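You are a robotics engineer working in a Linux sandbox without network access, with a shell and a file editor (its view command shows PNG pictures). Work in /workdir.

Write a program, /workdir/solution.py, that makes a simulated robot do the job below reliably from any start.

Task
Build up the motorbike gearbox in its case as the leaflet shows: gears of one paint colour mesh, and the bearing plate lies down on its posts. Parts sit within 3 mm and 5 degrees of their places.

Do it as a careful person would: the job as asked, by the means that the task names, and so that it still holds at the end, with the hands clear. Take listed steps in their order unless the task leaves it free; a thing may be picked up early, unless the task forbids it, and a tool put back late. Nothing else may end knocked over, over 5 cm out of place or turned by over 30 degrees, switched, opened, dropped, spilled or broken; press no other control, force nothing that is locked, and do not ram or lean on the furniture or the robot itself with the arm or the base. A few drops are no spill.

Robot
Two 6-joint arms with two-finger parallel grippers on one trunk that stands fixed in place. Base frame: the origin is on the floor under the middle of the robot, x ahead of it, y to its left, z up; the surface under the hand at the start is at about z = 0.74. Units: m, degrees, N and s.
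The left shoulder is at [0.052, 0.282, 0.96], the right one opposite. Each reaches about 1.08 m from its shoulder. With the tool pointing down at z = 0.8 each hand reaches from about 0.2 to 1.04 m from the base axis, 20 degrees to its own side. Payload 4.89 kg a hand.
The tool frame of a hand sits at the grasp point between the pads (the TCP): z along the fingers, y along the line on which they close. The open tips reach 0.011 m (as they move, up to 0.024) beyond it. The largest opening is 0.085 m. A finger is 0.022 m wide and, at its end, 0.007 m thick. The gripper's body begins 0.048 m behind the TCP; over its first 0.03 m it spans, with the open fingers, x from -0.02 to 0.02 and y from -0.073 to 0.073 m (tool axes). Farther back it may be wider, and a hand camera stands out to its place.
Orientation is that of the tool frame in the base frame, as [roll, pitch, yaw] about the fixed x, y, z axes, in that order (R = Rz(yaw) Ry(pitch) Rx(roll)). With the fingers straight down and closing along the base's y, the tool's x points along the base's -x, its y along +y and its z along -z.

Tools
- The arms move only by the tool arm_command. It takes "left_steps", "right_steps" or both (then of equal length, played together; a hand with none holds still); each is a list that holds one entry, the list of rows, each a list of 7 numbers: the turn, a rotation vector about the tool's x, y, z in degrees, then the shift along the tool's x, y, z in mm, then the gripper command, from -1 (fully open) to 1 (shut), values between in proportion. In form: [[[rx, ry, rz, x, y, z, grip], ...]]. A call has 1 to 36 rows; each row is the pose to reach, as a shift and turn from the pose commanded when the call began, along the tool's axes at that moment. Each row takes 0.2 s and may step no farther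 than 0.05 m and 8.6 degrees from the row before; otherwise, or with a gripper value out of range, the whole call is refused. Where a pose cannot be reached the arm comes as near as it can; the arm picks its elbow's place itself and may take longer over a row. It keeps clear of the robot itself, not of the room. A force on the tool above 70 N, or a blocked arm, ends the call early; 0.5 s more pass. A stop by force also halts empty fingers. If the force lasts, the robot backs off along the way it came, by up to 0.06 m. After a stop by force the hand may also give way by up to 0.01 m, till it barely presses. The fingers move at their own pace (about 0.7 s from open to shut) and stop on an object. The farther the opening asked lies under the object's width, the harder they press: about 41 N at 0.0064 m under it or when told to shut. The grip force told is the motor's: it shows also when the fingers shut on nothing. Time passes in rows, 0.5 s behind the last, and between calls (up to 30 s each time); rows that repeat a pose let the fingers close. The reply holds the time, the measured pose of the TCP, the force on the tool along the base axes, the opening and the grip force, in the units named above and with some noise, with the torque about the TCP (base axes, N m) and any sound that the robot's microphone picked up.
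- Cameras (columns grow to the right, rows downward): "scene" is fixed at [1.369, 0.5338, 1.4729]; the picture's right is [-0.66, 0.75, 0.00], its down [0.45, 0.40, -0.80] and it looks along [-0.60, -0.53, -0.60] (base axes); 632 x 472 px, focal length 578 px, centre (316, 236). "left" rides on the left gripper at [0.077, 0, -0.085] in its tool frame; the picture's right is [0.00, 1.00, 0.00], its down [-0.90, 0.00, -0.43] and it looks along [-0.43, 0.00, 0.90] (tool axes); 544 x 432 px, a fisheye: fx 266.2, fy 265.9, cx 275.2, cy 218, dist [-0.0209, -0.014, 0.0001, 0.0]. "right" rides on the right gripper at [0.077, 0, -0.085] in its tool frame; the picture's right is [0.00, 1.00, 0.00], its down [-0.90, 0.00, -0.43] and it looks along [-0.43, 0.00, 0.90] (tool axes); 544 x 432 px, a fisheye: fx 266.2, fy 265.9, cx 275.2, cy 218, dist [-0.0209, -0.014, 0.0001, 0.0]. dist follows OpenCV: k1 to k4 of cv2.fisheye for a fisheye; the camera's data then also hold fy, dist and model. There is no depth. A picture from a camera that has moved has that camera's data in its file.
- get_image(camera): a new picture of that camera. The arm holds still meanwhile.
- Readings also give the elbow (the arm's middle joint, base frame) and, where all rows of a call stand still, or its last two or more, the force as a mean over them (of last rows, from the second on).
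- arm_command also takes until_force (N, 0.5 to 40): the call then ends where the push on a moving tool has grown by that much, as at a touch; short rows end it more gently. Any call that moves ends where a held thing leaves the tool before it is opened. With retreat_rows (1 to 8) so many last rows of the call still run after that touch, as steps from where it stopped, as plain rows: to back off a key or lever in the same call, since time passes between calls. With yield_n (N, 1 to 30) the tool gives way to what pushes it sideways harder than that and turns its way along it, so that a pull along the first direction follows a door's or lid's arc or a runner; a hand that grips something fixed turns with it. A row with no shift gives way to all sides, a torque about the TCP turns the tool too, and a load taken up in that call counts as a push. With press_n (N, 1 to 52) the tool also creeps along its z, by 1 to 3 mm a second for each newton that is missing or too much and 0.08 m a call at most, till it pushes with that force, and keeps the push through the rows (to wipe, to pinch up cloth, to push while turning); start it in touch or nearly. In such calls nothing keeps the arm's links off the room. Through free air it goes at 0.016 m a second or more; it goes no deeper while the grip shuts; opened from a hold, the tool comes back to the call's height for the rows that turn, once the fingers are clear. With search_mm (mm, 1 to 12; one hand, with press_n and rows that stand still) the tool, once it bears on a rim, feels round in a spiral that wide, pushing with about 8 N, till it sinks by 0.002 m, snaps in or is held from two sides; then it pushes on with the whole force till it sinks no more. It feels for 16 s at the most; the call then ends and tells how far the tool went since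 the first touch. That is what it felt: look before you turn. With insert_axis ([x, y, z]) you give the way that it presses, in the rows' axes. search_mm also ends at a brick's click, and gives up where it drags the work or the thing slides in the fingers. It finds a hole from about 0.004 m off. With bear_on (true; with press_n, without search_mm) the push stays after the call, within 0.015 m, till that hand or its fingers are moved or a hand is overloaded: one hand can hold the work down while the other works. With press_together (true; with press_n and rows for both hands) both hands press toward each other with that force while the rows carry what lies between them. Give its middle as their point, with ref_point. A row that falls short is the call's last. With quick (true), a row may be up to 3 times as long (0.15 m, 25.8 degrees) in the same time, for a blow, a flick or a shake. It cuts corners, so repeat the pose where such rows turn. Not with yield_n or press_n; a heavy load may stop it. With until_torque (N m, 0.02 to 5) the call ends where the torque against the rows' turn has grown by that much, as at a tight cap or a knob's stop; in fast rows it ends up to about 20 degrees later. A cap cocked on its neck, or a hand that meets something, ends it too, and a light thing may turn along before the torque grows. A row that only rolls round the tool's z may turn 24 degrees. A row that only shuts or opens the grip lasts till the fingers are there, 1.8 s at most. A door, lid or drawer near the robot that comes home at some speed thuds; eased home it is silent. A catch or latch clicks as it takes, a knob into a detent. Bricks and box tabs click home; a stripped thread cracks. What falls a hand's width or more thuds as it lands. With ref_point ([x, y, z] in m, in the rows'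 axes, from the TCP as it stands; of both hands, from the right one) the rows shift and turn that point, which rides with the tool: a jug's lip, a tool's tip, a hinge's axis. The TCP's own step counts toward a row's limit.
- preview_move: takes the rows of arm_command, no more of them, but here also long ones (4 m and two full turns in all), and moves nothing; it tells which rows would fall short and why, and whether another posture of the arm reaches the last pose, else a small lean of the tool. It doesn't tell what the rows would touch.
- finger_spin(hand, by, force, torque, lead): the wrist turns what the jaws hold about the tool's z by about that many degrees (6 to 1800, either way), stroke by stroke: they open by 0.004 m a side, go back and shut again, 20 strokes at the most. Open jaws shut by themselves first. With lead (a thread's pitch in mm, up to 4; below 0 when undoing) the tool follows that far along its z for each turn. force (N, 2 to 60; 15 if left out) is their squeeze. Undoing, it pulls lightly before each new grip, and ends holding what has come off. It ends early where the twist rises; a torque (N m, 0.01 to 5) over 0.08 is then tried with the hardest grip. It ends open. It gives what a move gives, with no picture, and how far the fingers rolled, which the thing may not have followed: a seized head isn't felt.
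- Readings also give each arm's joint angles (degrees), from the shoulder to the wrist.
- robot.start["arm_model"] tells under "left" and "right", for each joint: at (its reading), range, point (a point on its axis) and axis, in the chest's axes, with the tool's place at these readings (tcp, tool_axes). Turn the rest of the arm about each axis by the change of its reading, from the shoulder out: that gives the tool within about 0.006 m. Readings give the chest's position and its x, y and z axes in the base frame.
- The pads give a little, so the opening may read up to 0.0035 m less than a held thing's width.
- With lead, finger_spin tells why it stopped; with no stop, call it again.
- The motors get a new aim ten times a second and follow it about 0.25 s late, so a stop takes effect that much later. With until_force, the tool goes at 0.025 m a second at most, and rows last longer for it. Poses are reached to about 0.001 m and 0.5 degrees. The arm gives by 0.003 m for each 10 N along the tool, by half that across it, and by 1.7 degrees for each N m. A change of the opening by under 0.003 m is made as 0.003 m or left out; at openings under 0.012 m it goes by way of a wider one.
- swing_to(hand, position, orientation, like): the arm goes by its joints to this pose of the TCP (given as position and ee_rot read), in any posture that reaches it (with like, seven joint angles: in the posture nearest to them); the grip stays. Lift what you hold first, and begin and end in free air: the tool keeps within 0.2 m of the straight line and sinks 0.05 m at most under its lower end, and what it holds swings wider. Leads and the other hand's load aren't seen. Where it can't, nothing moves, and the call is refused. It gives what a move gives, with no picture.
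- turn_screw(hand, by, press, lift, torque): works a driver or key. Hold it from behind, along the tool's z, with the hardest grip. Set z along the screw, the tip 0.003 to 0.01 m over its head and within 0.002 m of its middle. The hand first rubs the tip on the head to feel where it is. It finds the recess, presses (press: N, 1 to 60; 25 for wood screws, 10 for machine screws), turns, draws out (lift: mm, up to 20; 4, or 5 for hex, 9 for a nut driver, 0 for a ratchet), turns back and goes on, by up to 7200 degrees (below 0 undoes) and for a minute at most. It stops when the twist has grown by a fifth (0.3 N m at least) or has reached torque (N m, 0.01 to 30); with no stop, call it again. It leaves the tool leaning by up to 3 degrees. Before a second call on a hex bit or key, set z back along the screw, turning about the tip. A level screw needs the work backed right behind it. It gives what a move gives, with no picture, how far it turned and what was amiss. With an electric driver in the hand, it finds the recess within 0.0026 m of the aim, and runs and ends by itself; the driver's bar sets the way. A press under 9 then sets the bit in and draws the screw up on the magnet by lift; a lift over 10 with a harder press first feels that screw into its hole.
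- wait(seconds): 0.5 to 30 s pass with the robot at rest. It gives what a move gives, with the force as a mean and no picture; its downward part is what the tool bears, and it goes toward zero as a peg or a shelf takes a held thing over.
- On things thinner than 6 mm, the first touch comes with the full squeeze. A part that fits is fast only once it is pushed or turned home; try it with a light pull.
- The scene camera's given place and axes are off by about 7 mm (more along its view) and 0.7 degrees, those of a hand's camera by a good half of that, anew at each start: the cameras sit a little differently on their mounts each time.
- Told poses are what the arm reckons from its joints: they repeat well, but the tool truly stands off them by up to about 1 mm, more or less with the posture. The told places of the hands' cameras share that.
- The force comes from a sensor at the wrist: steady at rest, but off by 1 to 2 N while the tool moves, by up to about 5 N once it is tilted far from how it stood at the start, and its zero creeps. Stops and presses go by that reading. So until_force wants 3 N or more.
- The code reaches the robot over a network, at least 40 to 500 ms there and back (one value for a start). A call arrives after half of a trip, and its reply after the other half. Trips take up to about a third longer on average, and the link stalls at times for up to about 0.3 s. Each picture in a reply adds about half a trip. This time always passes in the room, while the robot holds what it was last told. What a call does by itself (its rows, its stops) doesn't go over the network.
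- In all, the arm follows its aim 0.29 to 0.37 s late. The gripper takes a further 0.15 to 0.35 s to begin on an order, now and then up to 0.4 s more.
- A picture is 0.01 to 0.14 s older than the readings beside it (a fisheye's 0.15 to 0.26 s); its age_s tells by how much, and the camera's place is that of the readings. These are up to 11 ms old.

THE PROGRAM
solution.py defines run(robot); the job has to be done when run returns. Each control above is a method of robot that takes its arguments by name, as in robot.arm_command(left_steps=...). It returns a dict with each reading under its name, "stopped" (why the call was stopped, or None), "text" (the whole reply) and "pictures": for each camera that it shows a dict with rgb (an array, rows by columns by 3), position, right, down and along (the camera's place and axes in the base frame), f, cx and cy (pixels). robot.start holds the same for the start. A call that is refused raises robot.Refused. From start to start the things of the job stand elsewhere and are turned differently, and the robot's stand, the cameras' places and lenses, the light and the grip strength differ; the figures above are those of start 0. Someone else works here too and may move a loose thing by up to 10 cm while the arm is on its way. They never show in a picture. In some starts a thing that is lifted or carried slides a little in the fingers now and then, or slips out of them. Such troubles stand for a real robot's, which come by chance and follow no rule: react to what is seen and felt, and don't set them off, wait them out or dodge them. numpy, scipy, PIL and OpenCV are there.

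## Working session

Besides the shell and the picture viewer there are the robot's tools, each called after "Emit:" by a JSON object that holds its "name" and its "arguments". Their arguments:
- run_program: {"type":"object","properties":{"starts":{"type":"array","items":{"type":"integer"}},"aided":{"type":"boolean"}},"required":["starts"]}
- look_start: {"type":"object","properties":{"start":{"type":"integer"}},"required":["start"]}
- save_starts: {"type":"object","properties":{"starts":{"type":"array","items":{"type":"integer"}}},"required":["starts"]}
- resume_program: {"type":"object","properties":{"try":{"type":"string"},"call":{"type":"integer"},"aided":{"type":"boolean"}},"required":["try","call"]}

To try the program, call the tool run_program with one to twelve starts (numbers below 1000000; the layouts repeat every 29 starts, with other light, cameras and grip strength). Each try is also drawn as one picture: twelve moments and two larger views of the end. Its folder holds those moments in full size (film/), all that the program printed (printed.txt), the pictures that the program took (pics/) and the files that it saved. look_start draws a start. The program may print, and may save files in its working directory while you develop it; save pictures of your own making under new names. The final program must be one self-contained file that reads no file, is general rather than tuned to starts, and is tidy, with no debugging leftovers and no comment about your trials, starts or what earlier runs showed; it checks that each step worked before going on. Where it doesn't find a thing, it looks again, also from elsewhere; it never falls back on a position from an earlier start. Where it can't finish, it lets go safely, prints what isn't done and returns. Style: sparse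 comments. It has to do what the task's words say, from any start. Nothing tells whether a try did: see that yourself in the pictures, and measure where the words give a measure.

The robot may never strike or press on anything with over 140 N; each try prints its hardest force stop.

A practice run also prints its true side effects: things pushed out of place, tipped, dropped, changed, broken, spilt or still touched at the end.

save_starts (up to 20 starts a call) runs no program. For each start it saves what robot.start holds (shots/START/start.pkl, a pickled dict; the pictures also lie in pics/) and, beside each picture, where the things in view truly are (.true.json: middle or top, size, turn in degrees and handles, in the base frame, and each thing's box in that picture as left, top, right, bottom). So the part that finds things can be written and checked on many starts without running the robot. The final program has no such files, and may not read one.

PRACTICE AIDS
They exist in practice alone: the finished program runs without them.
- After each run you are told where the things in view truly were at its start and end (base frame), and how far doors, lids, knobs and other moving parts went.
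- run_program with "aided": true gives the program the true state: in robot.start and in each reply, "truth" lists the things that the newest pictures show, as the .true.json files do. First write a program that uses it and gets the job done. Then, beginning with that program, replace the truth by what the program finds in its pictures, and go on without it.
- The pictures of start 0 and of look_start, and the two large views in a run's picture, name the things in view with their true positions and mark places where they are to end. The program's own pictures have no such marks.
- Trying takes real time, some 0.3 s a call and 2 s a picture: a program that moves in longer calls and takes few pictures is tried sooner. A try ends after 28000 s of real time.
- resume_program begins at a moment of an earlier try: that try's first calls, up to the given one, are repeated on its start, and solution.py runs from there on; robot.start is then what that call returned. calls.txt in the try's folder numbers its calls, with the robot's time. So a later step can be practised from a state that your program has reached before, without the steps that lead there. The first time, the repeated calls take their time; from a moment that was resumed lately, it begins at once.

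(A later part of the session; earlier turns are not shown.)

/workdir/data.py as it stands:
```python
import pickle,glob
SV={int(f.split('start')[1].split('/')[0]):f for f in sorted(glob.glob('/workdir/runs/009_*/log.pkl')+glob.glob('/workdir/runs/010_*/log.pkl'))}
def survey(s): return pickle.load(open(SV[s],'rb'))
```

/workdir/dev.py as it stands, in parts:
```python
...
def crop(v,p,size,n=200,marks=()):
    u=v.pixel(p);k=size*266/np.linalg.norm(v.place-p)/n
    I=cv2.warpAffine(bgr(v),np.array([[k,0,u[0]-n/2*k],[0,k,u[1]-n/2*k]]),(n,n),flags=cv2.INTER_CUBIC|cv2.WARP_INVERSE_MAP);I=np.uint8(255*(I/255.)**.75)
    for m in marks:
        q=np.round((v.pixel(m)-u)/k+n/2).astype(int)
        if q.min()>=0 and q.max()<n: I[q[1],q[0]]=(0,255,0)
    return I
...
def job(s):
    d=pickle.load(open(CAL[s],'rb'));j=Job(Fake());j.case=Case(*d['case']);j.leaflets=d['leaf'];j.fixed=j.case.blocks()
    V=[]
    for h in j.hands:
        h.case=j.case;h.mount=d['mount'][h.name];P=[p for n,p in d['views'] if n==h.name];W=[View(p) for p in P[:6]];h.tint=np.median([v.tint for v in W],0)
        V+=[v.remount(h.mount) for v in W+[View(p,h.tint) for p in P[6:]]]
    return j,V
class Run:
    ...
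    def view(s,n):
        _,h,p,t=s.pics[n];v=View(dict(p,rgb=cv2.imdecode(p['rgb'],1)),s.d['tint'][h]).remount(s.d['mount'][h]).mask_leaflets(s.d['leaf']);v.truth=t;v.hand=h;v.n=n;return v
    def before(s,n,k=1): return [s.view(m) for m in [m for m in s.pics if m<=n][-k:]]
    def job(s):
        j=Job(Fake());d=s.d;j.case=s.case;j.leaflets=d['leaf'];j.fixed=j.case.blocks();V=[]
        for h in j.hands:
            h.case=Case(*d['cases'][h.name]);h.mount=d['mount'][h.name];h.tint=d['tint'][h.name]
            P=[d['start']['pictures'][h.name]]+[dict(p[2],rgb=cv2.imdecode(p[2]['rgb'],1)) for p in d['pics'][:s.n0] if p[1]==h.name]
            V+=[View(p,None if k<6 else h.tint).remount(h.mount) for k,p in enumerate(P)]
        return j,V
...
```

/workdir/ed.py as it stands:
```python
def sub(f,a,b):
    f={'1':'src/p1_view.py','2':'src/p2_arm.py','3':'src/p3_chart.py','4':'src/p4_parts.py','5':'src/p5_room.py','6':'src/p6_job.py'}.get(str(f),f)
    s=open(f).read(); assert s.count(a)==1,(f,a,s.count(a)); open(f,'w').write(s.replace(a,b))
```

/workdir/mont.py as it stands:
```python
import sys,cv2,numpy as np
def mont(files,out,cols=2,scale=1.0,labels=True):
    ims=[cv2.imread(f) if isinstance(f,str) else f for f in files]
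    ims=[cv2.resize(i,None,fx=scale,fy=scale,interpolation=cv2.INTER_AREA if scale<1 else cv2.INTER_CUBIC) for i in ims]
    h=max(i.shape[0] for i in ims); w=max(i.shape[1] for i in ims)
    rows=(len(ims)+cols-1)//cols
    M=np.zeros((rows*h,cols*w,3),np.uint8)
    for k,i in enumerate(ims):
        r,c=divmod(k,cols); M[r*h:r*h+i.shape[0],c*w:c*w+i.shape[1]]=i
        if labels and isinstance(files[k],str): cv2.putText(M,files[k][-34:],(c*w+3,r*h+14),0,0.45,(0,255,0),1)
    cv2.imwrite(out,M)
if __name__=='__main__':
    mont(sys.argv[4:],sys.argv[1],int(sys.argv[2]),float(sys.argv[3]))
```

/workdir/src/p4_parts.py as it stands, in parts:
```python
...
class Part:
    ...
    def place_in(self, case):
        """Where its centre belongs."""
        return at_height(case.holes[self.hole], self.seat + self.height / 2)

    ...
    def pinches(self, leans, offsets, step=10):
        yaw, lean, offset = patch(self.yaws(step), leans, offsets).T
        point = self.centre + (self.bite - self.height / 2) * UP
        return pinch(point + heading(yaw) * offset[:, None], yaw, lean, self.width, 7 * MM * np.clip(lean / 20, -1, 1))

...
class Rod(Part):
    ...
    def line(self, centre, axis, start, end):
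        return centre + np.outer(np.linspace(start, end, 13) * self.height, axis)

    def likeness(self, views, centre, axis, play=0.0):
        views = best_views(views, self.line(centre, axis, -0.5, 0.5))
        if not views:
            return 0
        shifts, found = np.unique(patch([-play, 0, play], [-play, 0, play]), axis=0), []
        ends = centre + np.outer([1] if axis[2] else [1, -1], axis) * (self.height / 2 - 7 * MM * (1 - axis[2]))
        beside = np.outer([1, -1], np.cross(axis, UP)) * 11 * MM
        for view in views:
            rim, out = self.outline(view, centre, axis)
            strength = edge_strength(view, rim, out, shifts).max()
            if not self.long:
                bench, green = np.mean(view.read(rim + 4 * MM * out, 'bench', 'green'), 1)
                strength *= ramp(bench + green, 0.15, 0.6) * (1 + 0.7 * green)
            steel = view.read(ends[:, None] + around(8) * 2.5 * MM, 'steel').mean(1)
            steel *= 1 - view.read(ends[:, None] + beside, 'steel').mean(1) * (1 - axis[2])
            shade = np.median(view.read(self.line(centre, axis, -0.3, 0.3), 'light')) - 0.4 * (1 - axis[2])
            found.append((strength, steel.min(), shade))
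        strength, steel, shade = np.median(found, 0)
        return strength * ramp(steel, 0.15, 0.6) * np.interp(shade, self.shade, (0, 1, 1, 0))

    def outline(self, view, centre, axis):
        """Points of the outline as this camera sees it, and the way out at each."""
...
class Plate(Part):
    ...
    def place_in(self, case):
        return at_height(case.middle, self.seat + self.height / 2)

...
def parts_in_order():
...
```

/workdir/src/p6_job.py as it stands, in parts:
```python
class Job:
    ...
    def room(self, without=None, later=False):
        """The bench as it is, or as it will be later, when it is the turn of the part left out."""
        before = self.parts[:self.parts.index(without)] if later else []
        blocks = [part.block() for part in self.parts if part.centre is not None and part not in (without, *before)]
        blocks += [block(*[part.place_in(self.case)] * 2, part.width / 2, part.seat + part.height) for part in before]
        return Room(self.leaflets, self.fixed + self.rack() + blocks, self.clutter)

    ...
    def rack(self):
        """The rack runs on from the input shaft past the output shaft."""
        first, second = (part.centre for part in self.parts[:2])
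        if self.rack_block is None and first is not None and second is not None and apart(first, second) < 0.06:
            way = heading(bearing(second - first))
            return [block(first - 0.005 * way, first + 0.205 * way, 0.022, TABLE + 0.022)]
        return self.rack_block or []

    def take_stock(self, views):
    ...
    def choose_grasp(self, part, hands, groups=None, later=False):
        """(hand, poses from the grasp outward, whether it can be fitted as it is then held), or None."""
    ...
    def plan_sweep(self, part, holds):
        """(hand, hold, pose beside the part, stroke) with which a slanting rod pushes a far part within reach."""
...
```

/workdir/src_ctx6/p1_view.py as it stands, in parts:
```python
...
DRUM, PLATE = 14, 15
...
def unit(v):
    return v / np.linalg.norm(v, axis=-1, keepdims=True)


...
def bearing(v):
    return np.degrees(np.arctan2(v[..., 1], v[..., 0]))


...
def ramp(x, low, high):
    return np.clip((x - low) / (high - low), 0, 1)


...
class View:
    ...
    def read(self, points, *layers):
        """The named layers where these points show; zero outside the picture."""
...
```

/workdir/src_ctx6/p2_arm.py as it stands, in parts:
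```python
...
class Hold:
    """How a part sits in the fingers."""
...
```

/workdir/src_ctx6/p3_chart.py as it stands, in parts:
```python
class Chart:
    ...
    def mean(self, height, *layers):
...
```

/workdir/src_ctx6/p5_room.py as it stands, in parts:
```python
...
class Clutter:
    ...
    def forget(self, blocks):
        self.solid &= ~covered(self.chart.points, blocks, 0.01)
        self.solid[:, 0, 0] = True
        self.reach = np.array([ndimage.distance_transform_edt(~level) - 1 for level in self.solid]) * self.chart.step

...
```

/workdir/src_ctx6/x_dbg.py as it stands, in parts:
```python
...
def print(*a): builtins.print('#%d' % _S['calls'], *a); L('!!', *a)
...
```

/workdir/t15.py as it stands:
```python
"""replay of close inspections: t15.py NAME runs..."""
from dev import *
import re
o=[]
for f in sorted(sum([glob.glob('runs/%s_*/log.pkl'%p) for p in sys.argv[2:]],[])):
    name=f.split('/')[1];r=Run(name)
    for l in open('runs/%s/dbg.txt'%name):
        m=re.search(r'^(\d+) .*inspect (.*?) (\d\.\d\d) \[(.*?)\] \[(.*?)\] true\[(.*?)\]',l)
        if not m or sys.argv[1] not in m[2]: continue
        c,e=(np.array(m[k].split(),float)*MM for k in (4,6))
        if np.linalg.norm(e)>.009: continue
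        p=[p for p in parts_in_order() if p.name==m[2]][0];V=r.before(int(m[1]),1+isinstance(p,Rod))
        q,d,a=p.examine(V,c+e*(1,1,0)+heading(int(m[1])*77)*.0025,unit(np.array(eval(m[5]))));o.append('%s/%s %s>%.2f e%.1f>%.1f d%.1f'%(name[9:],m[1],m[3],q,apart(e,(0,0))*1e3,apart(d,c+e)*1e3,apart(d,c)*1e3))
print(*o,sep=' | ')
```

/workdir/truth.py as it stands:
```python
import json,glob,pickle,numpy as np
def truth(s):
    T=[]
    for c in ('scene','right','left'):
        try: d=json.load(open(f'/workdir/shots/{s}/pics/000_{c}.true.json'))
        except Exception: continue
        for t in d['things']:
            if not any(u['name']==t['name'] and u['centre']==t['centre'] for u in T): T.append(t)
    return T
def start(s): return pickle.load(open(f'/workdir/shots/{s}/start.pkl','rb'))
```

Emit:
{"name": "run_program", "arguments": {"starts": [88,91,93,95,96,99], "aided": true}}

```text
start 88: the program ran to its end; ended at 1096 s after 583 calls; force stops 0; side effects: none; picture: runs/033_start88/film.png
truly, at the start (base frame, m): input shaft middle [0.783, -0.182, 0.795], turned -79.0 degrees; output shaft middle [0.729, -0.192, 0.795], turned -79.0 degrees; selector drum middle [0.75, -0.328, 0.789], turned 114.0 degrees; first input gear middle [0.501, -0.102, 0.746], turned 35.0 degrees; first output gear middle [0.563, 0.152, 0.746], turned 174.0 degrees; second input gear middle [0.536, -0.039, 0.746], turned -58.0 degrees; second output gear middle [0.879, 0.022, 0.746], turned 42.0 degrees; third input gear middle [0.868, 0.276, 0.746], turned 128.0 degrees; third output gear middle [0.614, -0.057, 0.746], turned -164.0 degrees; fourth input gear middle [0.74, 0.25, 0.746], turned -44.0 degrees; fourth output gear middle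 [0.527, 0.262, 0.746], turned 34.0 degrees; thrust collar middle [0.863, -0.177, 0.745], turned -70.0 degrees; case dowel middle [0.558, -0.291, 0.753], turned -124.0 degrees; thrust collar middle [0.872, -0.051, 0.745], turned 146.0 degrees; case dowel middle [0.619, 0.044, 0.753], turned -25.0 degrees; bearing plate middle [0.781, -0.265, 0.745], turned 6.0 degrees
truly, at the end (base frame, m): input shaft middle [0.742, -0.011, 0.801], turned 37.0 degrees; output shaft middle [0.746, -0.052, 0.801], turned -93.0 degrees; selector drum middle [0.737, 0.035, 0.801], turned 109.0 degrees; first output gear middle [0.746, -0.052, 0.783], turned 156.0 degrees; second input gear middle [0.742, -0.012, 0.794], turned -135.0 degrees; second output gear middle [0.746, -0.052, 0.795], turned 157.0 degrees; third input gear middle [0.742, -0.011, 0.806], turned 124.0 degrees; third output gear middle [0.746, -0.052, 0.806], turned -168.0 degrees; fourth input gear middle [0.742, -0.011, 0.818], turned -48.0 degrees; fourth output gear middle [0.746, -0.052, 0.818], turned 30.0 degrees; thrust collar middle [0.746, -0.052, 0.829], turned 11.0 degrees; case dowel middle [0.751, -0.101, 0.837], turned -129.0 degrees; thrust collar middle [0.742, -0.012, 0.829], turned 60.0 degrees; case dowel middle [0.734, 0.066, 0.837], turned -30.0 degrees; bearing plate middle [0.742, -0.017, 0.841], turned -84.0 degrees; distance sleeve middle [0.56, 0.589, 0.745], turned -84.0 degrees
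#197 Trying again: the yellow input gear slipped out of the fingers.
#257 Trying again: the right arm fell short of its aim (out of reach).
#446 Trying again: the thrust collar slipped out of the fingers.
#583 The gearbox is built up.

start 91: the program ran to its end; ended at 1547 s after 691 calls; force stops 0; side effects: none; picture: runs/033_start91/film.png
truly, at the start (base frame, m): input shaft middle [0.867, -0.127, 0.795], turned -84.0 degrees; output shaft middle [0.813, -0.133, 0.795], turned -84.0 degrees; selector drum middle [0.891, 0.061, 0.755], turned -93.0 degrees; first input gear middle [0.695, 0.247, 0.746], turned 126.0 degrees; first output gear middle [0.831, 0.272, 0.746], turned 127.0 degrees; second input gear middle [0.893, 0.125, 0.746], turned 74.0 degrees; second output gear middle [0.806, 0.169, 0.746], turned 107.0 degrees; third input gear middle [0.604, 0.138, 0.746], turned -12.0 degrees; third output gear middle [0.633, 0.043, 0.746], turned 69.0 degrees; fourth input gear middle [0.528, 0.192, 0.746], turned 167.0 degrees; fourth output gear middle [0.698, 0.183, 0.746], turned 21.0 degrees; thrust collar middle [0.886, -0.057, 0.745], turned 77.0 degrees; case dowel middle [0.545, 0.002, 0.753], turned -156.0 degrees; thrust collar middle [0.658, -0.051, 0.745], turned 59.0 degrees; case dowel middle [0.951, -0.186, 0.753], turned -137.0 degrees; bearing plate middle [0.71, -0.25, 0.745], turned -141.0 degrees
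truly, at the end (base frame, m): selector drum middle [0.765, 0.075, 0.801], turned -162.0 degrees; first input gear middle [0.77, 0.03, 0.783], turned 122.0 degrees; first output gear middle [0.774, -0.012, 0.783], turned -81.0 degrees; second input gear middle [0.77, 0.029, 0.794], turned -109.0 degrees; second output gear middle [0.774, -0.012, 0.795], turned 102.0 degrees; third input gear middle [0.77, 0.03, 0.806], turned -15.0 degrees; third output gear middle [0.775, -0.011, 0.806], turned 65.0 degrees; fourth input gear middle [0.77, 0.03, 0.818], turned 165.0 degrees; fourth output gear middle [0.774, -0.011, 0.818], turned 18.0 degrees; case dowel middle [0.761, 0.107, 0.837], turned -161.0 degrees; thrust collar middle [0.77, 0.03, 0.829], turned 60.0 degrees; bearing plate middle [0.771, 0.023, 0.841], turned -83.0 degrees; wheel spacer middle [0.59, 0.558, 0.747], turned -84.0 degrees; distance sleeve middle [0.582, 0.627, 0.745], turned -84.0 degrees; sprocket nut middle [0.597, 0.453, 0.745], turned -174.0 degrees
#90 Trying again: the input shaft slipped out of the fingers.
#108 Trying again: the fingers did not get the input shaft.
#122 Trying again: the fingers did not get the input shaft.
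#194 Trying again: the fingers did not get the input shaft.
#208 Trying again: the fingers did not get the input shaft.
#658 Trying again: the bearing plate slipped out of the fingers.
#691 The gearbox is built up.

start 93: the program ran to its end; ended at 901 s after 440 calls; force stops 0; side effects: none; picture: runs/033_start93/film.png
truly, at the start (base frame, m): input shaft middle [0.632, 0.097, 0.795], turned 91.0 degrees; output shaft middle [0.687, 0.098, 0.795], turned 91.0 degrees; selector drum middle [0.579, 0.025, 0.789], turned -154.0 degrees; first input gear middle [0.948, -0.153, 0.746], turned 136.0 degrees; first output gear middle [0.766, -0.337, 0.746], turned -78.0 degrees; second input gear middle [0.871, -0.161, 0.746], turned 142.0 degrees; second output gear middle [0.58, -0.222, 0.746], turned 77.0 degrees; third input gear middle [0.642, -0.324, 0.746], turned -44.0 degrees; third output gear middle [0.891, -0.232, 0.746], turned -66.0 degrees; fourth input gear middle [0.605, -0.136, 0.746], turned 21.0 degrees; fourth output gear middle [0.988, -0.248, 0.746], turned 8.0 degrees; thrust collar middle [0.789, -0.249, 0.745], turned 35.0 degrees; case dowel middle [0.691, 0.153, 0.753], turned -161.0 degrees; thrust collar middle [0.856, -0.034, 0.745], turned 107.0 degrees; case dowel middle [0.63, -0.036, 0.753], turned -42.0 degrees; bearing plate middle [0.628, 0.25, 0.745], turned 88.0 degrees
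truly, at the end (base frame, m): input shaft middle [0.726, -0.079, 0.801], turned 22.0 degrees; output shaft middle [0.725, -0.038, 0.801], turned 92.0 degrees; selector drum middle [0.726, -0.125, 0.801], turned -153.0 degrees; first input gear middle [0.725, -0.08, 0.783], turned -147.0 degrees; first output gear middle [0.724, -0.038, 0.783], turned -75.0 degrees; second input gear middle [0.726, -0.08, 0.794], turned 143.0 degrees; second output gear middle [0.725, -0.038, 0.795], turned 78.0 degrees; third input gear middle [0.726, -0.08, 0.806], turned -43.0 degrees; third output gear middle [0.724, -0.038, 0.806], turned -68.0 degrees; fourth input gear middle [0.726, -0.079, 0.818], turned 22.0 degrees; fourth output gear middle [0.725, -0.038, 0.818], turned 89.0 degrees; thrust collar middle [0.725, -0.038, 0.829], turned 35.0 degrees; case dowel middle [0.727, -0.157, 0.837], turned -163.0 degrees; thrust collar middle [0.726, -0.079, 0.829], turned 108.0 degrees; case dowel middle [0.724, 0.011, 0.837], turned -37.0 degrees; bearing plate middle [0.726, -0.073, 0.841], turned 91.0 degrees
#440 The gearbox is built up.

start 95: the program ran to its end; ended at 868 s after 457 calls; force stops 0; side effects: none; picture: runs/033_start95/film.png
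truly, at the start (base frame, m): input shaft middle [0.711, -0.181, 0.795], turned -88.0 degrees; output shaft middle [0.656, -0.183, 0.795], turned -88.0 degrees; selector drum middle [0.544, 0.002, 0.755], turned -95.0 degrees; first input gear middle [0.421, 0.021, 0.746], turned 173.0 degrees; first output gear middle [0.359, 0.089, 0.746], turned -99.0 degrees; second input gear middle [0.511, -0.041, 0.746], turned 49.0 degrees; second output gear middle [0.591, 0.257, 0.746], turned 78.0 degrees; third input gear middle [0.896, 0.288, 0.746], turned 50.0 degrees; third output gear middle [0.581, 0.167, 0.746], turned -163.0 degrees; fourth input gear middle [0.737, 0.213, 0.746], turned 6.0 degrees; fourth output gear middle [0.76, -0.098, 0.746], turned 105.0 degrees; thrust collar middle [0.758, 0.127, 0.745], turned -122.0 degrees; case dowel middle [0.681, 0.123, 0.753], turned 68.0 degrees; thrust collar middle [0.764, -0.208, 0.745], turned 33.0 degrees; case dowel middle [0.754, -0.045, 0.753], turned 85.0 degrees; bearing plate middle [0.556, -0.316, 0.745], turned -47.0 degrees
truly, at the end (base frame, m): input shaft middle [0.649, -0.007, 0.801], turned 10.0 degrees; output shaft middle [0.648, -0.048, 0.801], turned -89.0 degrees; selector drum middle [0.649, 0.039, 0.801], turned 33.0 degrees; first input gear middle [0.649, -0.008, 0.783], turned 172.0 degrees; first output gear middle [0.649, -0.048, 0.783], turned -100.0 degrees; second input gear middle [0.649, -0.007, 0.794], turned 51.0 degrees; second output gear middle [0.648, -0.049, 0.795], turned 79.0 degrees; third input gear middle [0.649, -0.007, 0.806], turned -111.0 degrees; third output gear middle [0.648, -0.048, 0.806], turned -165.0 degrees; fourth input gear middle [0.649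, -0.007, 0.818], turned 8.0 degrees; fourth output gear middle [0.648, -0.048, 0.818], turned 63.0 degrees; thrust collar middle [0.649, -0.007, 0.829], turned -128.0 degrees; case dowel middle [0.65, 0.071, 0.837], turned 67.0 degrees; case dowel middle [0.648, -0.097, 0.837], turned 80.0 degrees; bearing plate middle [0.649, -0.014, 0.841], turned -91.0 degrees; mailer leaflet middle [0.525, -0.746, 0.873], turned 89.0 degrees
#318 Trying again: the fingers did not get the thrust collar.
#457 The gearbox is built up.

start 96: the program ran to its end; ended at 935 s after 415 calls; force stops 0; side effects: none; picture: runs/033_start96/film.png
truly, at the start (base frame, m): input shaft middle [0.767, -0.122, 0.795], turned -99.0 degrees; output shaft middle [0.713, -0.113, 0.795], turned -99.0 degrees; selector drum middle [0.609, 0.077, 0.789], turned 139.0 degrees; first input gear middle [0.614, 0.255, 0.746], turned -30.0 degrees; first output gear middle [0.865, 0.281, 0.746], turned 14.0 degrees; second input gear middle [0.519, 0.253, 0.746], turned 135.0 degrees; second output gear middle [0.833, 0.06, 0.746], turned -161.0 degrees; third input gear middle [0.869, 0.157, 0.746], turned -97.0 degrees; third output gear middle [0.716, 0.274, 0.746], turned 105.0 degrees; fourth input gear middle [0.49, 0.144, 0.746], turned -71.0 degrees; fourth output gear middle [0.732, 0.363, 0.746], turned 91.0 degrees; thrust collar middle [0.514, 0.055, 0.745], turned 117.0 degrees; case dowel middle [0.572, 0.125, 0.753], turned -11.0 degrees; thrust collar middle [0.597, 0.017, 0.745], turned 37.0 degrees; case dowel middle [0.811, 0.159, 0.753], turned -76.0 degrees; bearing plate middle [0.651, -0.256, 0.745], turned -168.0 degrees
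truly, at the end (base frame, m): selector drum middle [0.721, 0.151, 0.801], turned 136.0 degrees; first output gear middle [0.716, 0.064, 0.783], turned -79.0 degrees; second output gear middle [0.716, 0.063, 0.795], turned 154.0 degrees; third input gear middle [0.718, 0.105, 0.806], turned -140.0 degrees; third output gear middle [0.716, 0.064, 0.806], turned 102.0 degrees; fourth input gear middle [0.719, 0.104, 0.818], turned -75.0 degrees; fourth output gear middle [0.716, 0.064, 0.818], turned 87.0 degrees; thrust collar middle [0.716, 0.064, 0.829], turned 114.0 degrees; case dowel middle [0.723, 0.183, 0.837], turned -13.0 degrees; bearing plate middle [0.718, 0.099, 0.841], turned -93.0 degrees; mailer leaflet middle [0.563, -0.628, 0.873], turned 87.0 degrees; sprocket nut middle [0.619, 0.551, 0.745], turned 177.0 degrees; sprocket nut middle [0.616, 0.499, 0.745], turned 177.0 degrees
#415 The gearbox is built up.

start 99: the program ran to its end; ended at 1137 s after 498 calls; force stops 0; side effects: none; picture: runs/033_start99/film.png
truly, at the start (base frame, m): input shaft middle [0.639, 0.075, 0.795], turned 85.0 degrees; output shaft middle [0.694, 0.071, 0.795], turned 85.0 degrees; selector drum middle [0.931, 0.092, 0.789], turned -15.0 degrees; first input gear middle [0.868, -0.263, 0.746], turned -100.0 degrees; first output gear middle [0.924, -0.453, 0.746], turned -106.0 degrees; second input gear middle [0.958, -0.184, 0.746], turned -29.0 degrees; second output gear middle [0.589, -0.002, 0.746], turned -48.0 degrees; third input gear middle [0.703, -0.368, 0.746], turned 142.0 degrees; third output gear middle [0.581, -0.271, 0.746], turned 96.0 degrees; fourth input gear middle [0.855, -0.033, 0.746], turned 95.0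 degrees; fourth output gear middle [0.56, -0.127, 0.746], turned -27.0 degrees; thrust collar middle [0.834, -0.306, 0.745], turned 175.0 degrees; case dowel middle [0.92, -0.078, 0.753], turned 75.0 degrees; thrust collar middle [0.694, -0.276, 0.745], turned 31.0 degrees; case dowel middle [0.664, -0.095, 0.759], turned 56.0 degrees; bearing plate middle [0.731, 0.154, 0.745], turned 166.0 degrees
truly, at the end (base frame, m): input shaft middle [0.722, -0.118, 0.801], turned 172.0 degrees; output shaft middle [0.724, -0.077, 0.801], turned 78.0 degrees; selector drum middle [0.931, 0.092, 0.789], turned -15.0 degrees; first input gear middle [0.721, -0.118, 0.783], turned -103.0 degrees; first output gear middle [0.724, -0.077, 0.783], turned -22.0 degrees; second input gear middle [1.048, -0.173, 0.746], turned -26.0 degrees; second output gear middle [0.724, -0.076, 0.795], turned -52.0 degrees; third input gear middle [0.703, -0.368, 0.746], turned 142.0 degrees; third output gear middle [0.581, -0.271, 0.746], turned 96.0 degrees; fourth input gear middle [0.855, -0.033, 0.746], turned 95.0 degrees; fourth output gear middle [0.56, -0.127, 0.746], turned -27.0 degrees; thrust collar middle [0.834, -0.306, 0.745], turned 175.0 degrees; case dowel middle [0.92, -0.078, 0.753], turned 75.0 degrees; thrust collar middle [0.694, -0.276, 0.745], turned 31.0 degrees; case dowel middle [0.664, -0.095, 0.759], turned 56.0 degrees; bearing plate middle [0.731, 0.154, 0.745], turned 166.0 degrees
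#202 Trying again: the fingers did not get the yellow input gear.
#220 Trying again: the yellow input gear lies where the fingers cannot get at it.
#228 Trying again: the yellow input gear lies where the fingers cannot get at it.
#278 Trying again: the yellow input gear lies where the fingers cannot get at it.
#497 Stopped: the yellow input gear was not found.
#498 Not fitted: yellow input gear, red output gear, red input gear, blue input gear, blue output gear, thrust collar, thrust collar, case dowel, case dowel, selector drum, bearing plate.
```

```bash
cd /workdir; w(){ awk -v a=$2 -v b=$3 '$1>=a && $1<=b' runs/$1/dbg.txt | cut -c1-175; echo; }; w 033_start88 190 300; w 033_start91 82 250; w 033_start95 310 335; w 033_start99 195 280
```

```text
191 394s inspect yellow input gear 0.91 [537.2 -38.2 746. ] [0.0, 0.0, 1.0] true[-1.2 -0.8 -0. ] tilt 0 yaw -58.0
196 402s   took left [537.2 -38.2 766.6 -80.    0. ] gap 33.1 hold [ 0.2 -0.  20.2]
197 404s     {} [718.6 -60.6 915.6] [0.1, -0.7, 1.2] 0.0 stopped in row 8 (left hand): the held thing left the tool; the commanded pose is now the measured one heard: thud
197 404s !! Trying again: the yellow input gear slipped out of the fingers.
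208 429s inspect yellow input gear 0.25 [ 862.7 -178.5  746. ] [0.0, 0.0, 1.0] true[-149.7  131.5   18. ] tilt 28 yaw -132.0
248 491s   fit yellow input gear 0.49 [712.7 -50.5 759.5] [-0.04, -0.05, 1.0] true[0.3 3.5 4.5] tilt 28 yaw -132.0
248 491s   fit yellow input gear 0.23 [721.4 -99.1 767.8] [-0.51, -0.52, 0.68] true[-8.4 52.1 -3.8] tilt 28 yaw -132.0
256 521s   took right [712.7 -50.5 777.3   7.4   0. ] gap 33.5 hold [ 0.1  0.  17.7]
257 523s !! Trying again: the right arm fell short of its aim (out of reach).
261 529s   set down [ 624.9 -137.6  802.7   -0.1   -2.9]
264 531s inspect yellow input gear 0.00 [ 620.3 -132.9  746. ] [0.0, 0.0, 1.0] true[ 5.7 -7.1 11. ] tilt 90 yaw -92.0

84 218s inspect input shaft 0.48 [ 867.1 -126.4  795. ] [0.0, 0.0, 1.0] true[-0.1 -0.6 -0. ] tilt 0 yaw -84.0
89 229s   took right [ 867.1 -126.4  822.2    0.     0. ] gap 14.0 hold [-0.5 -0.  27.5]
90 232s     {} [797.6 -15.3 922.5] [0.1, -0.2, -0.3] 0.0 stopped in row 9 (right hand): the held thing left the tool; the commanded pose is now the measured one
90 232s !! Trying again: the input shaft slipped out of the fingers.
102 265s inspect input shaft 0.44 [851.1 134.4 748.1] [-0.98, 0.21, 0.0] true[ -96.1 -130.4   29.9] tilt 99 yaw -110.0
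108 276s !! Trying again: the fingers did not get the input shaft.
116 293s inspect input shaft 0.41 [851.2 135.3 748.1] [0.98, -0.17, 0.0] true[ -96.2 -131.3   29.9] tilt 99 yaw -110.0
122 306s !! Trying again: the fingers did not get the input shaft.
133 332s inspect input shaft 0.22 [869.4  91.5 748.1] [-0.59, -0.81, 0.0] true[-114.4  -87.5   29.9] tilt 99 yaw -110.0
137 341s inspect input shaft 0.26 [912.5  93.9 748.1] [0.5, -0.87, 0.0] true[-157.5  -89.9   29.9] tilt 99 yaw -110.0
181 431s inspect input shaft 0.25 [718.1  12.8 789. ] [0.0, 0.0, 1.0] true[ 36.9  -8.8 -11. ] tilt 99 yaw -110.0
188 453s inspect input shaft 0.35 [717.5  13.1 789. ] [0.0, 0.0, 1.0] true[ 37.5  -9.1 -11. ] tilt 99 yaw -110.0
194 465s !! Trying again: the fingers did not get the input shaft.
202 482s inspect input shaft 0.32 [723.4  16.1 789. ] [0.0, 0.0, 1.0] true[ 31.6 -12.1 -11. ] tilt 99 yaw -110.0
208 495s !! Trying again: the fingers did not get the input shaft.
221 534s inspect input shaft 0.00 [893.5 125.3 789. ] [0.0, 0.0, 1.0] true[-138.5 -121.3  -11. ] tilt 99 yaw -110.0
225 542s inspect input shaft 0.29 [566.2 155.5 748.1] [0.93, -0.37, 0.0] true[ 188.8 -151.5   29.9] tilt 99 yaw -110.0
229 549s inspect input shaft 0.30 [903.6  45.8 795. ] [0.0, 0.0, 1.0] true[-148.6  -41.8  -17. ] tilt 99 yaw -110.0

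312 595s inspect thrust collar 0.93 [ 763.7 -207.8  745. ] [0.0, 0.0, 1.0] true[ 0.3 -0.2 -0. ] tilt 0 yaw 33.0
318 605s !! Trying again: the fingers did not get the thrust collar.
323 614s inspect thrust collar 0.00 [ 763.6 -205.2  745. ] [0.0, 0.0, 1.0] true[-22.6 -63.8  -0. ] tilt 0 yaw 33.0
331 630s inspect thrust collar 0.84 [ 741.4 -269.4  745. ] [0.0, 0.0, 1.0] true[-0.4  0.4 -0. ] tilt 0 yaw 33.0

196 401s inspect yellow input gear 1.00 [ 958.1 -185.2  746. ] [0.0, 0.0, 1.0] true[-0.1  1.2 -0. ] tilt 0 yaw -29.0
202 411s !! Trying again: the fingers did not get the yellow input gear.
207 417s inspect yellow input gear 0.00 [ 963.1 -183.7  746. ] [0.0, 0.0, 1.0] true[84.9 10.7 -0. ] tilt 0 yaw -26.0
220 453s inspect yellow input gear 0.98 [1048.4 -173.6  746. ] [0.0, 0.0, 1.0] true[-0.4  0.6 -0. ] tilt 0 yaw -26.0
220 453s !! Trying again: the yellow input gear lies where the fingers cannot get at it.
228 488s inspect yellow input gear 0.98 [1048.  -173.4  746. ] [0.0, 0.0, 1.0] true[ 0.   0.4 -0. ] tilt 0 yaw -26.0
228 488s !! Trying again: the yellow input gear lies where the fingers cannot get at it.
278 578s   fit yellow input gear 0.58 [1045.8 -172.3  749. ] [0.35, -0.0, 0.94] true[ 2.2 -0.7 -3. ] tilt 0 yaw -26.0
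278 578s   fit yellow input gear 0.01 [752.6 -65.3 766.8] [0.39, 0.73, 0.56] true[ 295.4 -107.7  -20.8] tilt 0 yaw -26.0
278 578s   fit yellow input gear 0.09 [647.6  73.1 761.6] [-0.85, -0.28, 0.44] true[ 400.4 -246.1  -15.6] tilt 0 yaw -26.0
278 578s !! Trying again: the yellow input gear lies where the fingers cannot get at it.
```

```bash
cd /workdir && cat > w.sh <<'E'
awk -v a=$2 -v b=$3 '$1>=a && $1<=b' /workdir/runs/$1/${4:-dbg}.txt | cut -c1-${5:-175}; echo
E
sh w.sh 033_start88 300 345; sh w.sh 033_start88 255 261 all 200; sh w.sh 033_start91 230 345
```

```text
310 608s   fit yellow input gear 0.76 [ 625.7 -140.7  755.6] [-1.0, 0.03, 0.03] true[0.3 0.7 1.4] tilt 90 yaw -92.0
310 608s   fit yellow input gear 0.22 [720.9 -98.  767.6] [-0.53, -0.53, 0.66] true[-94.9 -42.  -10.6] tilt 90 yaw -92.0
317 634s   took left [ 625.7 -140.7  768.8   -1.5    0. ] gap 33.1 hold [ 0.2  0.  12.9]
321 642s   set down [ 637.  -112.4  784.7   59.8  -45. ]
324 646s inspect yellow input gear 0.82 [ 626.2 -129.9  746. ] [0.0, 0.0, 1.0] true[-1.2 -0.1  0. ] tilt 180 yaw 10.0
329 655s   took left [ 626.2 -129.9  766.6   60.     0. ] gap 33.5 hold [-0.2  0.  20.5]
332 662s   slide [ 0.3 -0.4  0. ] true[-0.4 -1.8 -0.1] tilt 180 yaw -135.0
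337 670s   lowered [-0.  -0.5  0.1 -0.1  0. ]
343 681s   felt -0.6

255 r 2 [-0.1  0.   0.1 -1.6  1.8 -6.5  1. ] until_force=12 -> [711.4 -51.5 780.5] [-179.8, -0.6, -173.0] [-9.2, -7.9, -4.5] 0.0331 
256 r 7 [ -0.2  -0.6  -0.4  -1.2   0.4 -34.7   1. ] -> [710.9 -51.4 808. ] [-180.0, -0.9, -172.6] [-9.9, -8.1, -17.1] 0.0335 
257 r 5 [ -0.2   2.    7.4  97.7 -74.   15.4   1. ] -> [ 629.4 -135.2  802.3] [179.8, -1.8, -179.6] [0.4, 0.3, -0.6] 0.0335 
258 r 2 [ 0.2  1.1  0.4  5.8 -2.2  8.3  1. ] -> [ 622.7 -137.5  794.6] [179.9, -2.9, -179.6] [0.9, 0.0, -0.3] 0.0335 
259 r 7 [ 0.1  0.   0.4 -2.4  0.  34.4  1. ] until_force=3.5 -> [ 624.1 -137.   773.8] [179.9, -2.9, 179.9] [0.1, 0.2, 0.0] 0.0331 stopped in row 6 (right hand): the force on the tool changed by as mu
260 r 1 [ 0.   0.   0.   0.   0.   0.  -0.2] -> [ 624.1 -137.   773.8] [179.9, -2.9, 179.9] [0.4, -0.2, 0.4] 0.0499 
261 r 3 [  0.1   0.    0.   -0.    0.  -28.5  -0.2] -> [ 624.9 -137.6  802.7] [179.9, -2.9, 179.9] [0.1, -0.2, -0.3] 0.0499 

274 653s inspect input shaft 0.00 [ 817.3 -121.5  789. ] [0.0, 0.0, 1.0] true[-62.3 125.5 -11. ] tilt 99 yaw -110.0
274 653s   fit input shaft 0.46 [755.6   2.9 776.4] [0.95, -0.28, 0.12] true[-0.6  1.1  1.6] tilt 99 yaw -110.0
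274 653s   fit input shaft 0.48 [755.6   2.9 776.3] [0.95, -0.29, 0.11] true[-0.6  1.1  1.7] tilt 99 yaw -110.0
274 653s   fit input shaft 0.48 [755.4   3.  776.8] [0.95, -0.29, 0.12] true[-0.4  1.   1.2] tilt 99 yaw -110.0
280 678s   took right [764.7   0.2 799.1 -17.    0. ] gap 14.0 hold [10.6 -0.  21.6]
284 687s   set down [ 641.6 -101.3  834.8  -15.    -7. ]
289 697s inspect input shaft 0.48 [621.5 -91.8 748.1] [-0.97, 0.23, 0.0] true[-0.5  0.8 -0.1] tilt 92 yaw -107.0
294 709s   took right [610.  -89.1 769.  -13.3  35. ] gap 13.7 hold [ 2.3  0.  23.7]
297 717s   slide [0. 0. 0.] true[ 1.   0.5 -0.2] tilt 2 yaw 122.0
299 724s   lowered [ 0.1 -0.1  0.1  0.1  0.2]
305 736s   felt -0.3
310 746s inspect output shaft 0.60 [ 812.8 -132.3  795. ] [0.0, 0.0, 1.0] true[ 0.2 -0.7 -0. ] tilt 0 yaw -84.0
315 757s   took right [ 812.8 -132.3  822.2  100.     0. ] gap 14.0 hold [-0.3  0.  27.1]
318 765s   slide [0. 0. 0.] true[-0.2  0.8 -0.7] tilt 0 yaw 93.0
323 776s   lowered [ 0.2 -0.1  0.3 -0.2  0.1]
330 787s   felt 0.0
333 796s inspect white output gear 0.00 [833.7 275.9 746. ] [0.0, 0.0, 1.0] true[38.3 64.1 -0. ] tilt 0 yaw 122.0
341 815s inspect white output gear 0.98 [872.4 340.5 746. ] [0.0, 0.0, 1.0] true[-0.4 -0.5 -0. ] tilt 0 yaw 122.0
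```

```bash
cd /workdir && cat > t19.py <<'E'
from dev import *
r=Run('033_start88');I=[crop(r.before(191)[0],np.array([.537,-.038,.752]),.06,250),crop(r.before(324)[0],np.array([.626,-.13,.752]),.06,250)]
r=Run('033_start91');p=parts_in_order()[0]
for n,c,a in((102,[.8511,.1344,.748],[-.98,.21,0]),(188,[.7175,.0131,.789],[0,0,1]),(289,[.6215,-.0918,.748],[-.97,.23,0])):
    c=np.array(c);a=unit(np.array(a))
    for v in r.before(n,2):
        I.append(crop(v,c,.16,250,p.outline(v,c,a)[0]));print(n,[x.mean().round(2) for x in v.read(p.line(c,a,-.45,.45),'bench','steel','plain')])
cv2.imwrite('v/a.png',np.vstack([np.hstack(I[:4]),np.hstack(I[4:])]))
E
rm -f v/a.png; python3 t19.py
```

```text
102 [np.float32(0.67), np.float32(0.27), np.float32(0.08)]
102 [np.float32(0.69), np.float32(0.27), np.float32(0.15)]
188 [np.float32(0.0), np.float32(0.81), np.float32(0.84)]
188 [np.float32(0.38), np.float32(0.62), np.float32(0.62)]
289 [np.float32(0.0), np.float32(1.0), np.float32(1.0)]
289 [np.float32(0.0), np.float32(1.0), np.float32(1.0)]
```

View /workdir/v/a.png

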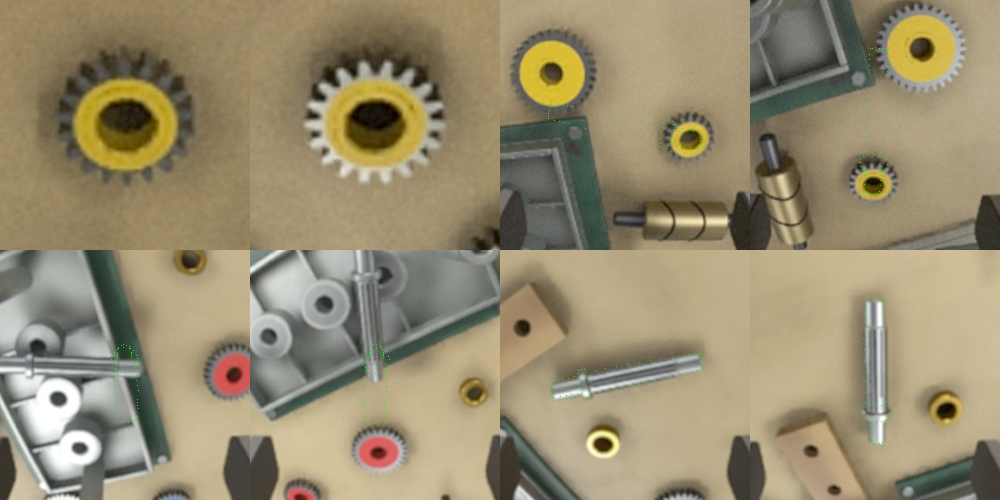

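```bash
cd /workdir && python3 - <<'E'
from ed import sub
sub(4,"""            shade = np.median(view.read(self.line(centre, axis, -0.3, 0.3), 'light')) - 0.4 * (1 - axis[2])
            found.append((strength, steel.min(), shade))
        strength, steel, shade = np.median(found, 0)
        return strength * ramp(steel, 0.15, 0.6) * np.interp(shade, self.shade, (0, 1, 1, 0))
""","""            light, bare = view.read(self.line(centre, axis, -0.3, 0.3), 'light', 'bench')
            found.append((strength, steel.min(), np.median(light) - 0.4 * (1 - axis[2]), bare.mean() * (self.width < 0.02)))
        strength, steel, shade, bare = np.median(found, 0)
        return strength * ramp(steel, 0.15, 0.6) * np.interp(shade, self.shade, (0, 1, 1, 0)) * ramp(bare, 0.45, 0.12)
""")
E
cat > t20.py <<'E'
from dev import *
r=Run(sys.argv[1]);j,V=r.job();j.take_stock(V);j.rack_block=j.rack();j.clutter.forget(j.room().blocks)
for h in j.hands: h.case=j.case
p=j.parts[5];d=j.parts[DRUM];print(j.leaflets[0],[bool(j.choose_grasp(d,[h])) for h in j.hands])
for q in j.parts[:5]: q.centre=q.place_in(j.case)
H=[(h,Hold(d,d.pinches(0,0)[0],0)) for h in j.hands]
for y in np.arange(-.25,.16,.08):
    o=[]
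    for x in (1.0,1.025,1.05,1.075,1.1):
        p.centre=np.array([x,y,.746]);t=time.time()
        g='G' if j.choose_grasp(p,j.hands,12) else 'g' if j.choose_grasp(p,j.hands) else '-'
        s=g!='G' and j.plan_sweep(p,H);o.append(g+('%s%d@%d'%(s[0].name[0],np.linalg.norm(s[3])*1e3,bearing(s[3])) if s else '')+'(%d)'%(time.time()-t))
    print('%.2f'%y,*o,flush=True)
E
python3 t20.py 033_start99 & python3 t15.py "put shaft" 029 033 | tr '|' '\n' | awk '{split($2,a,">"); if (a[1]-a[2]>0.04) print}'; wait
```

```text
 40/80 0.43>0.00 e0.9>0.6 d0.2 
 40/110 0.41>0.00 e1.1>1.0 d0.0 
 45/79 0.46>0.00 e1.0>1.0 d0.0 
 45/116 0.47>0.00 e0.9>0.8 d0.2 
 50/77 0.46>0.00 e0.9>0.9 d0.1 
 50/383 0.46>0.00 e0.8>0.8 d0.1 
 50/426 0.38>0.04 e1.7>3.0 d4.7 
 52/79 0.47>0.00 e1.4>1.6 d0.2 
 52/83 0.47>0.00 e1.7>1.6 d0.1 
 54/79 0.45>0.00 e1.5>1.4 d0.1 
 54/83 0.48>0.00 e1.1>1.1 d0.1 
 57/77 0.49>0.00 e0.8>0.8 d0.0 
 57/81 0.47>0.00 e0.5>0.5 d0.0 
 88/77 0.49>0.00 e0.6>0.5 d0.1 
 88/81 0.49>0.00 e0.5>0.4 d0.1 
 91/80 0.49>0.00 e0.4>0.4 d0.1 
 91/84 0.48>0.00 e0.6>0.7 d0.1 
 93/77 0.42>0.00 e0.8>0.8 d0.1 
 93/81 0.43>0.00 e0.6>0.7 d0.0 
 95/77 0.47>0.00 e0.8>1.2 d0.4 
 95/81 0.47>0.00 e1.3>1.2 d0.1 
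 96/77 0.44>0.00 e1.3>1.2 d0.1 
 96/81 0.43>0.00 e1.4>1.4 d0.1 
 99/79 0.46>0.00 e1.8>1.8 d0.0 
 99/83 0.46>0.00 e1.3>1.2 d0.1 
[ 0.505 -0.188 -1.829] [True, True]
-0.25 gr52@119(1) -r112@119(5) -(4) -(2) -(2)
-0.17 -l52@-140(1) -r83@119(2) -r143@100(3) -(2) -(2)
-0.09 G(0) -r53@100(0) -(4) -(3) -(2)
-0.01 G(0) G(0) gl112@80(3) -(3) -(2)
0.07 -(3) G(0) G(0) gl68@90(1) -(2)
0.15 G(0) G(0) G(0) G(0) -(2)
```

```bash
cd /workdir && python3 - <<'E'
from ed import sub
sub(4,"""            found.append((strength, steel.min(), np.median(light) - 0.4 * (1 - axis[2]), bare.mean() * (self.width < 0.02)))
        strength, steel, shade, bare = np.median(found, 0)
        return strength * ramp(steel, 0.15, 0.6) * np.interp(shade, self.shade, (0, 1, 1, 0)) * ramp(bare, 0.45, 0.12)
""","""            if self.width < 0.02 and not axis[2]:
                strength *= ramp(bare.mean(), 0.55, 0.25)
            found.append((strength, steel.min(), np.median(light) - 0.4 * (1 - axis[2])))
        strength, steel, shade = np.median(found, 0)
        return strength * ramp(steel, 0.15, 0.6) * np.interp(shade, self.shade, (0, 1, 1, 0))
""")
E
cat > t20.py <<'E'
from dev import *
r=Run(sys.argv[1]);j,V=r.job();j.take_stock(V);j.rack_block=j.rack();j.clutter.forget(j.room().blocks)
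for h in j.hands: h.case=j.case
p=j.parts[5];d=j.parts[DRUM]
for q in j.parts[:5]: q.centre=q.place_in(j.case)
p.centre=np.array([1.048,-.1735,.746])
G=[(h,j.choose_grasp(d,[h])) for h in j.hands];print([g[1][0] for h,g in G])
print(j.plan_sweep(p,[(h,Hold(d,g[1][0],0)) for h,g in G]))
for l in (0,-10,-20,-30,10,20): print(l,(j.plan_sweep(p,[(h,Hold(d,d.pinches(l,0)[0],0)) for h in j.hands]) or [0]*4)[2:])
E
python3 t20.py 033_start99
```

```text
[array([0.931, 0.091, 0.832, 0.   , 5.   ]), array([ 0.923,  0.086,  0.831, 30.   , 40.   ])]
None
0 (array([ 0.992, -0.214,  0.81 , 10.   , 45.   ]), array([-0.025,  0.141,  0.   ]))
-10 (array([ 0.995, -0.225,  0.804, 20.   , 40.   ]), array([-0.044,  0.12 ,  0.   ]))
-20 (array([ 0.99 , -0.227,  0.799, 20.   , 35.   ]), array([-0.044,  0.12 ,  0.   ]))
-30 [0, 0]
10 [0, 0]
20 [0, 0]
```

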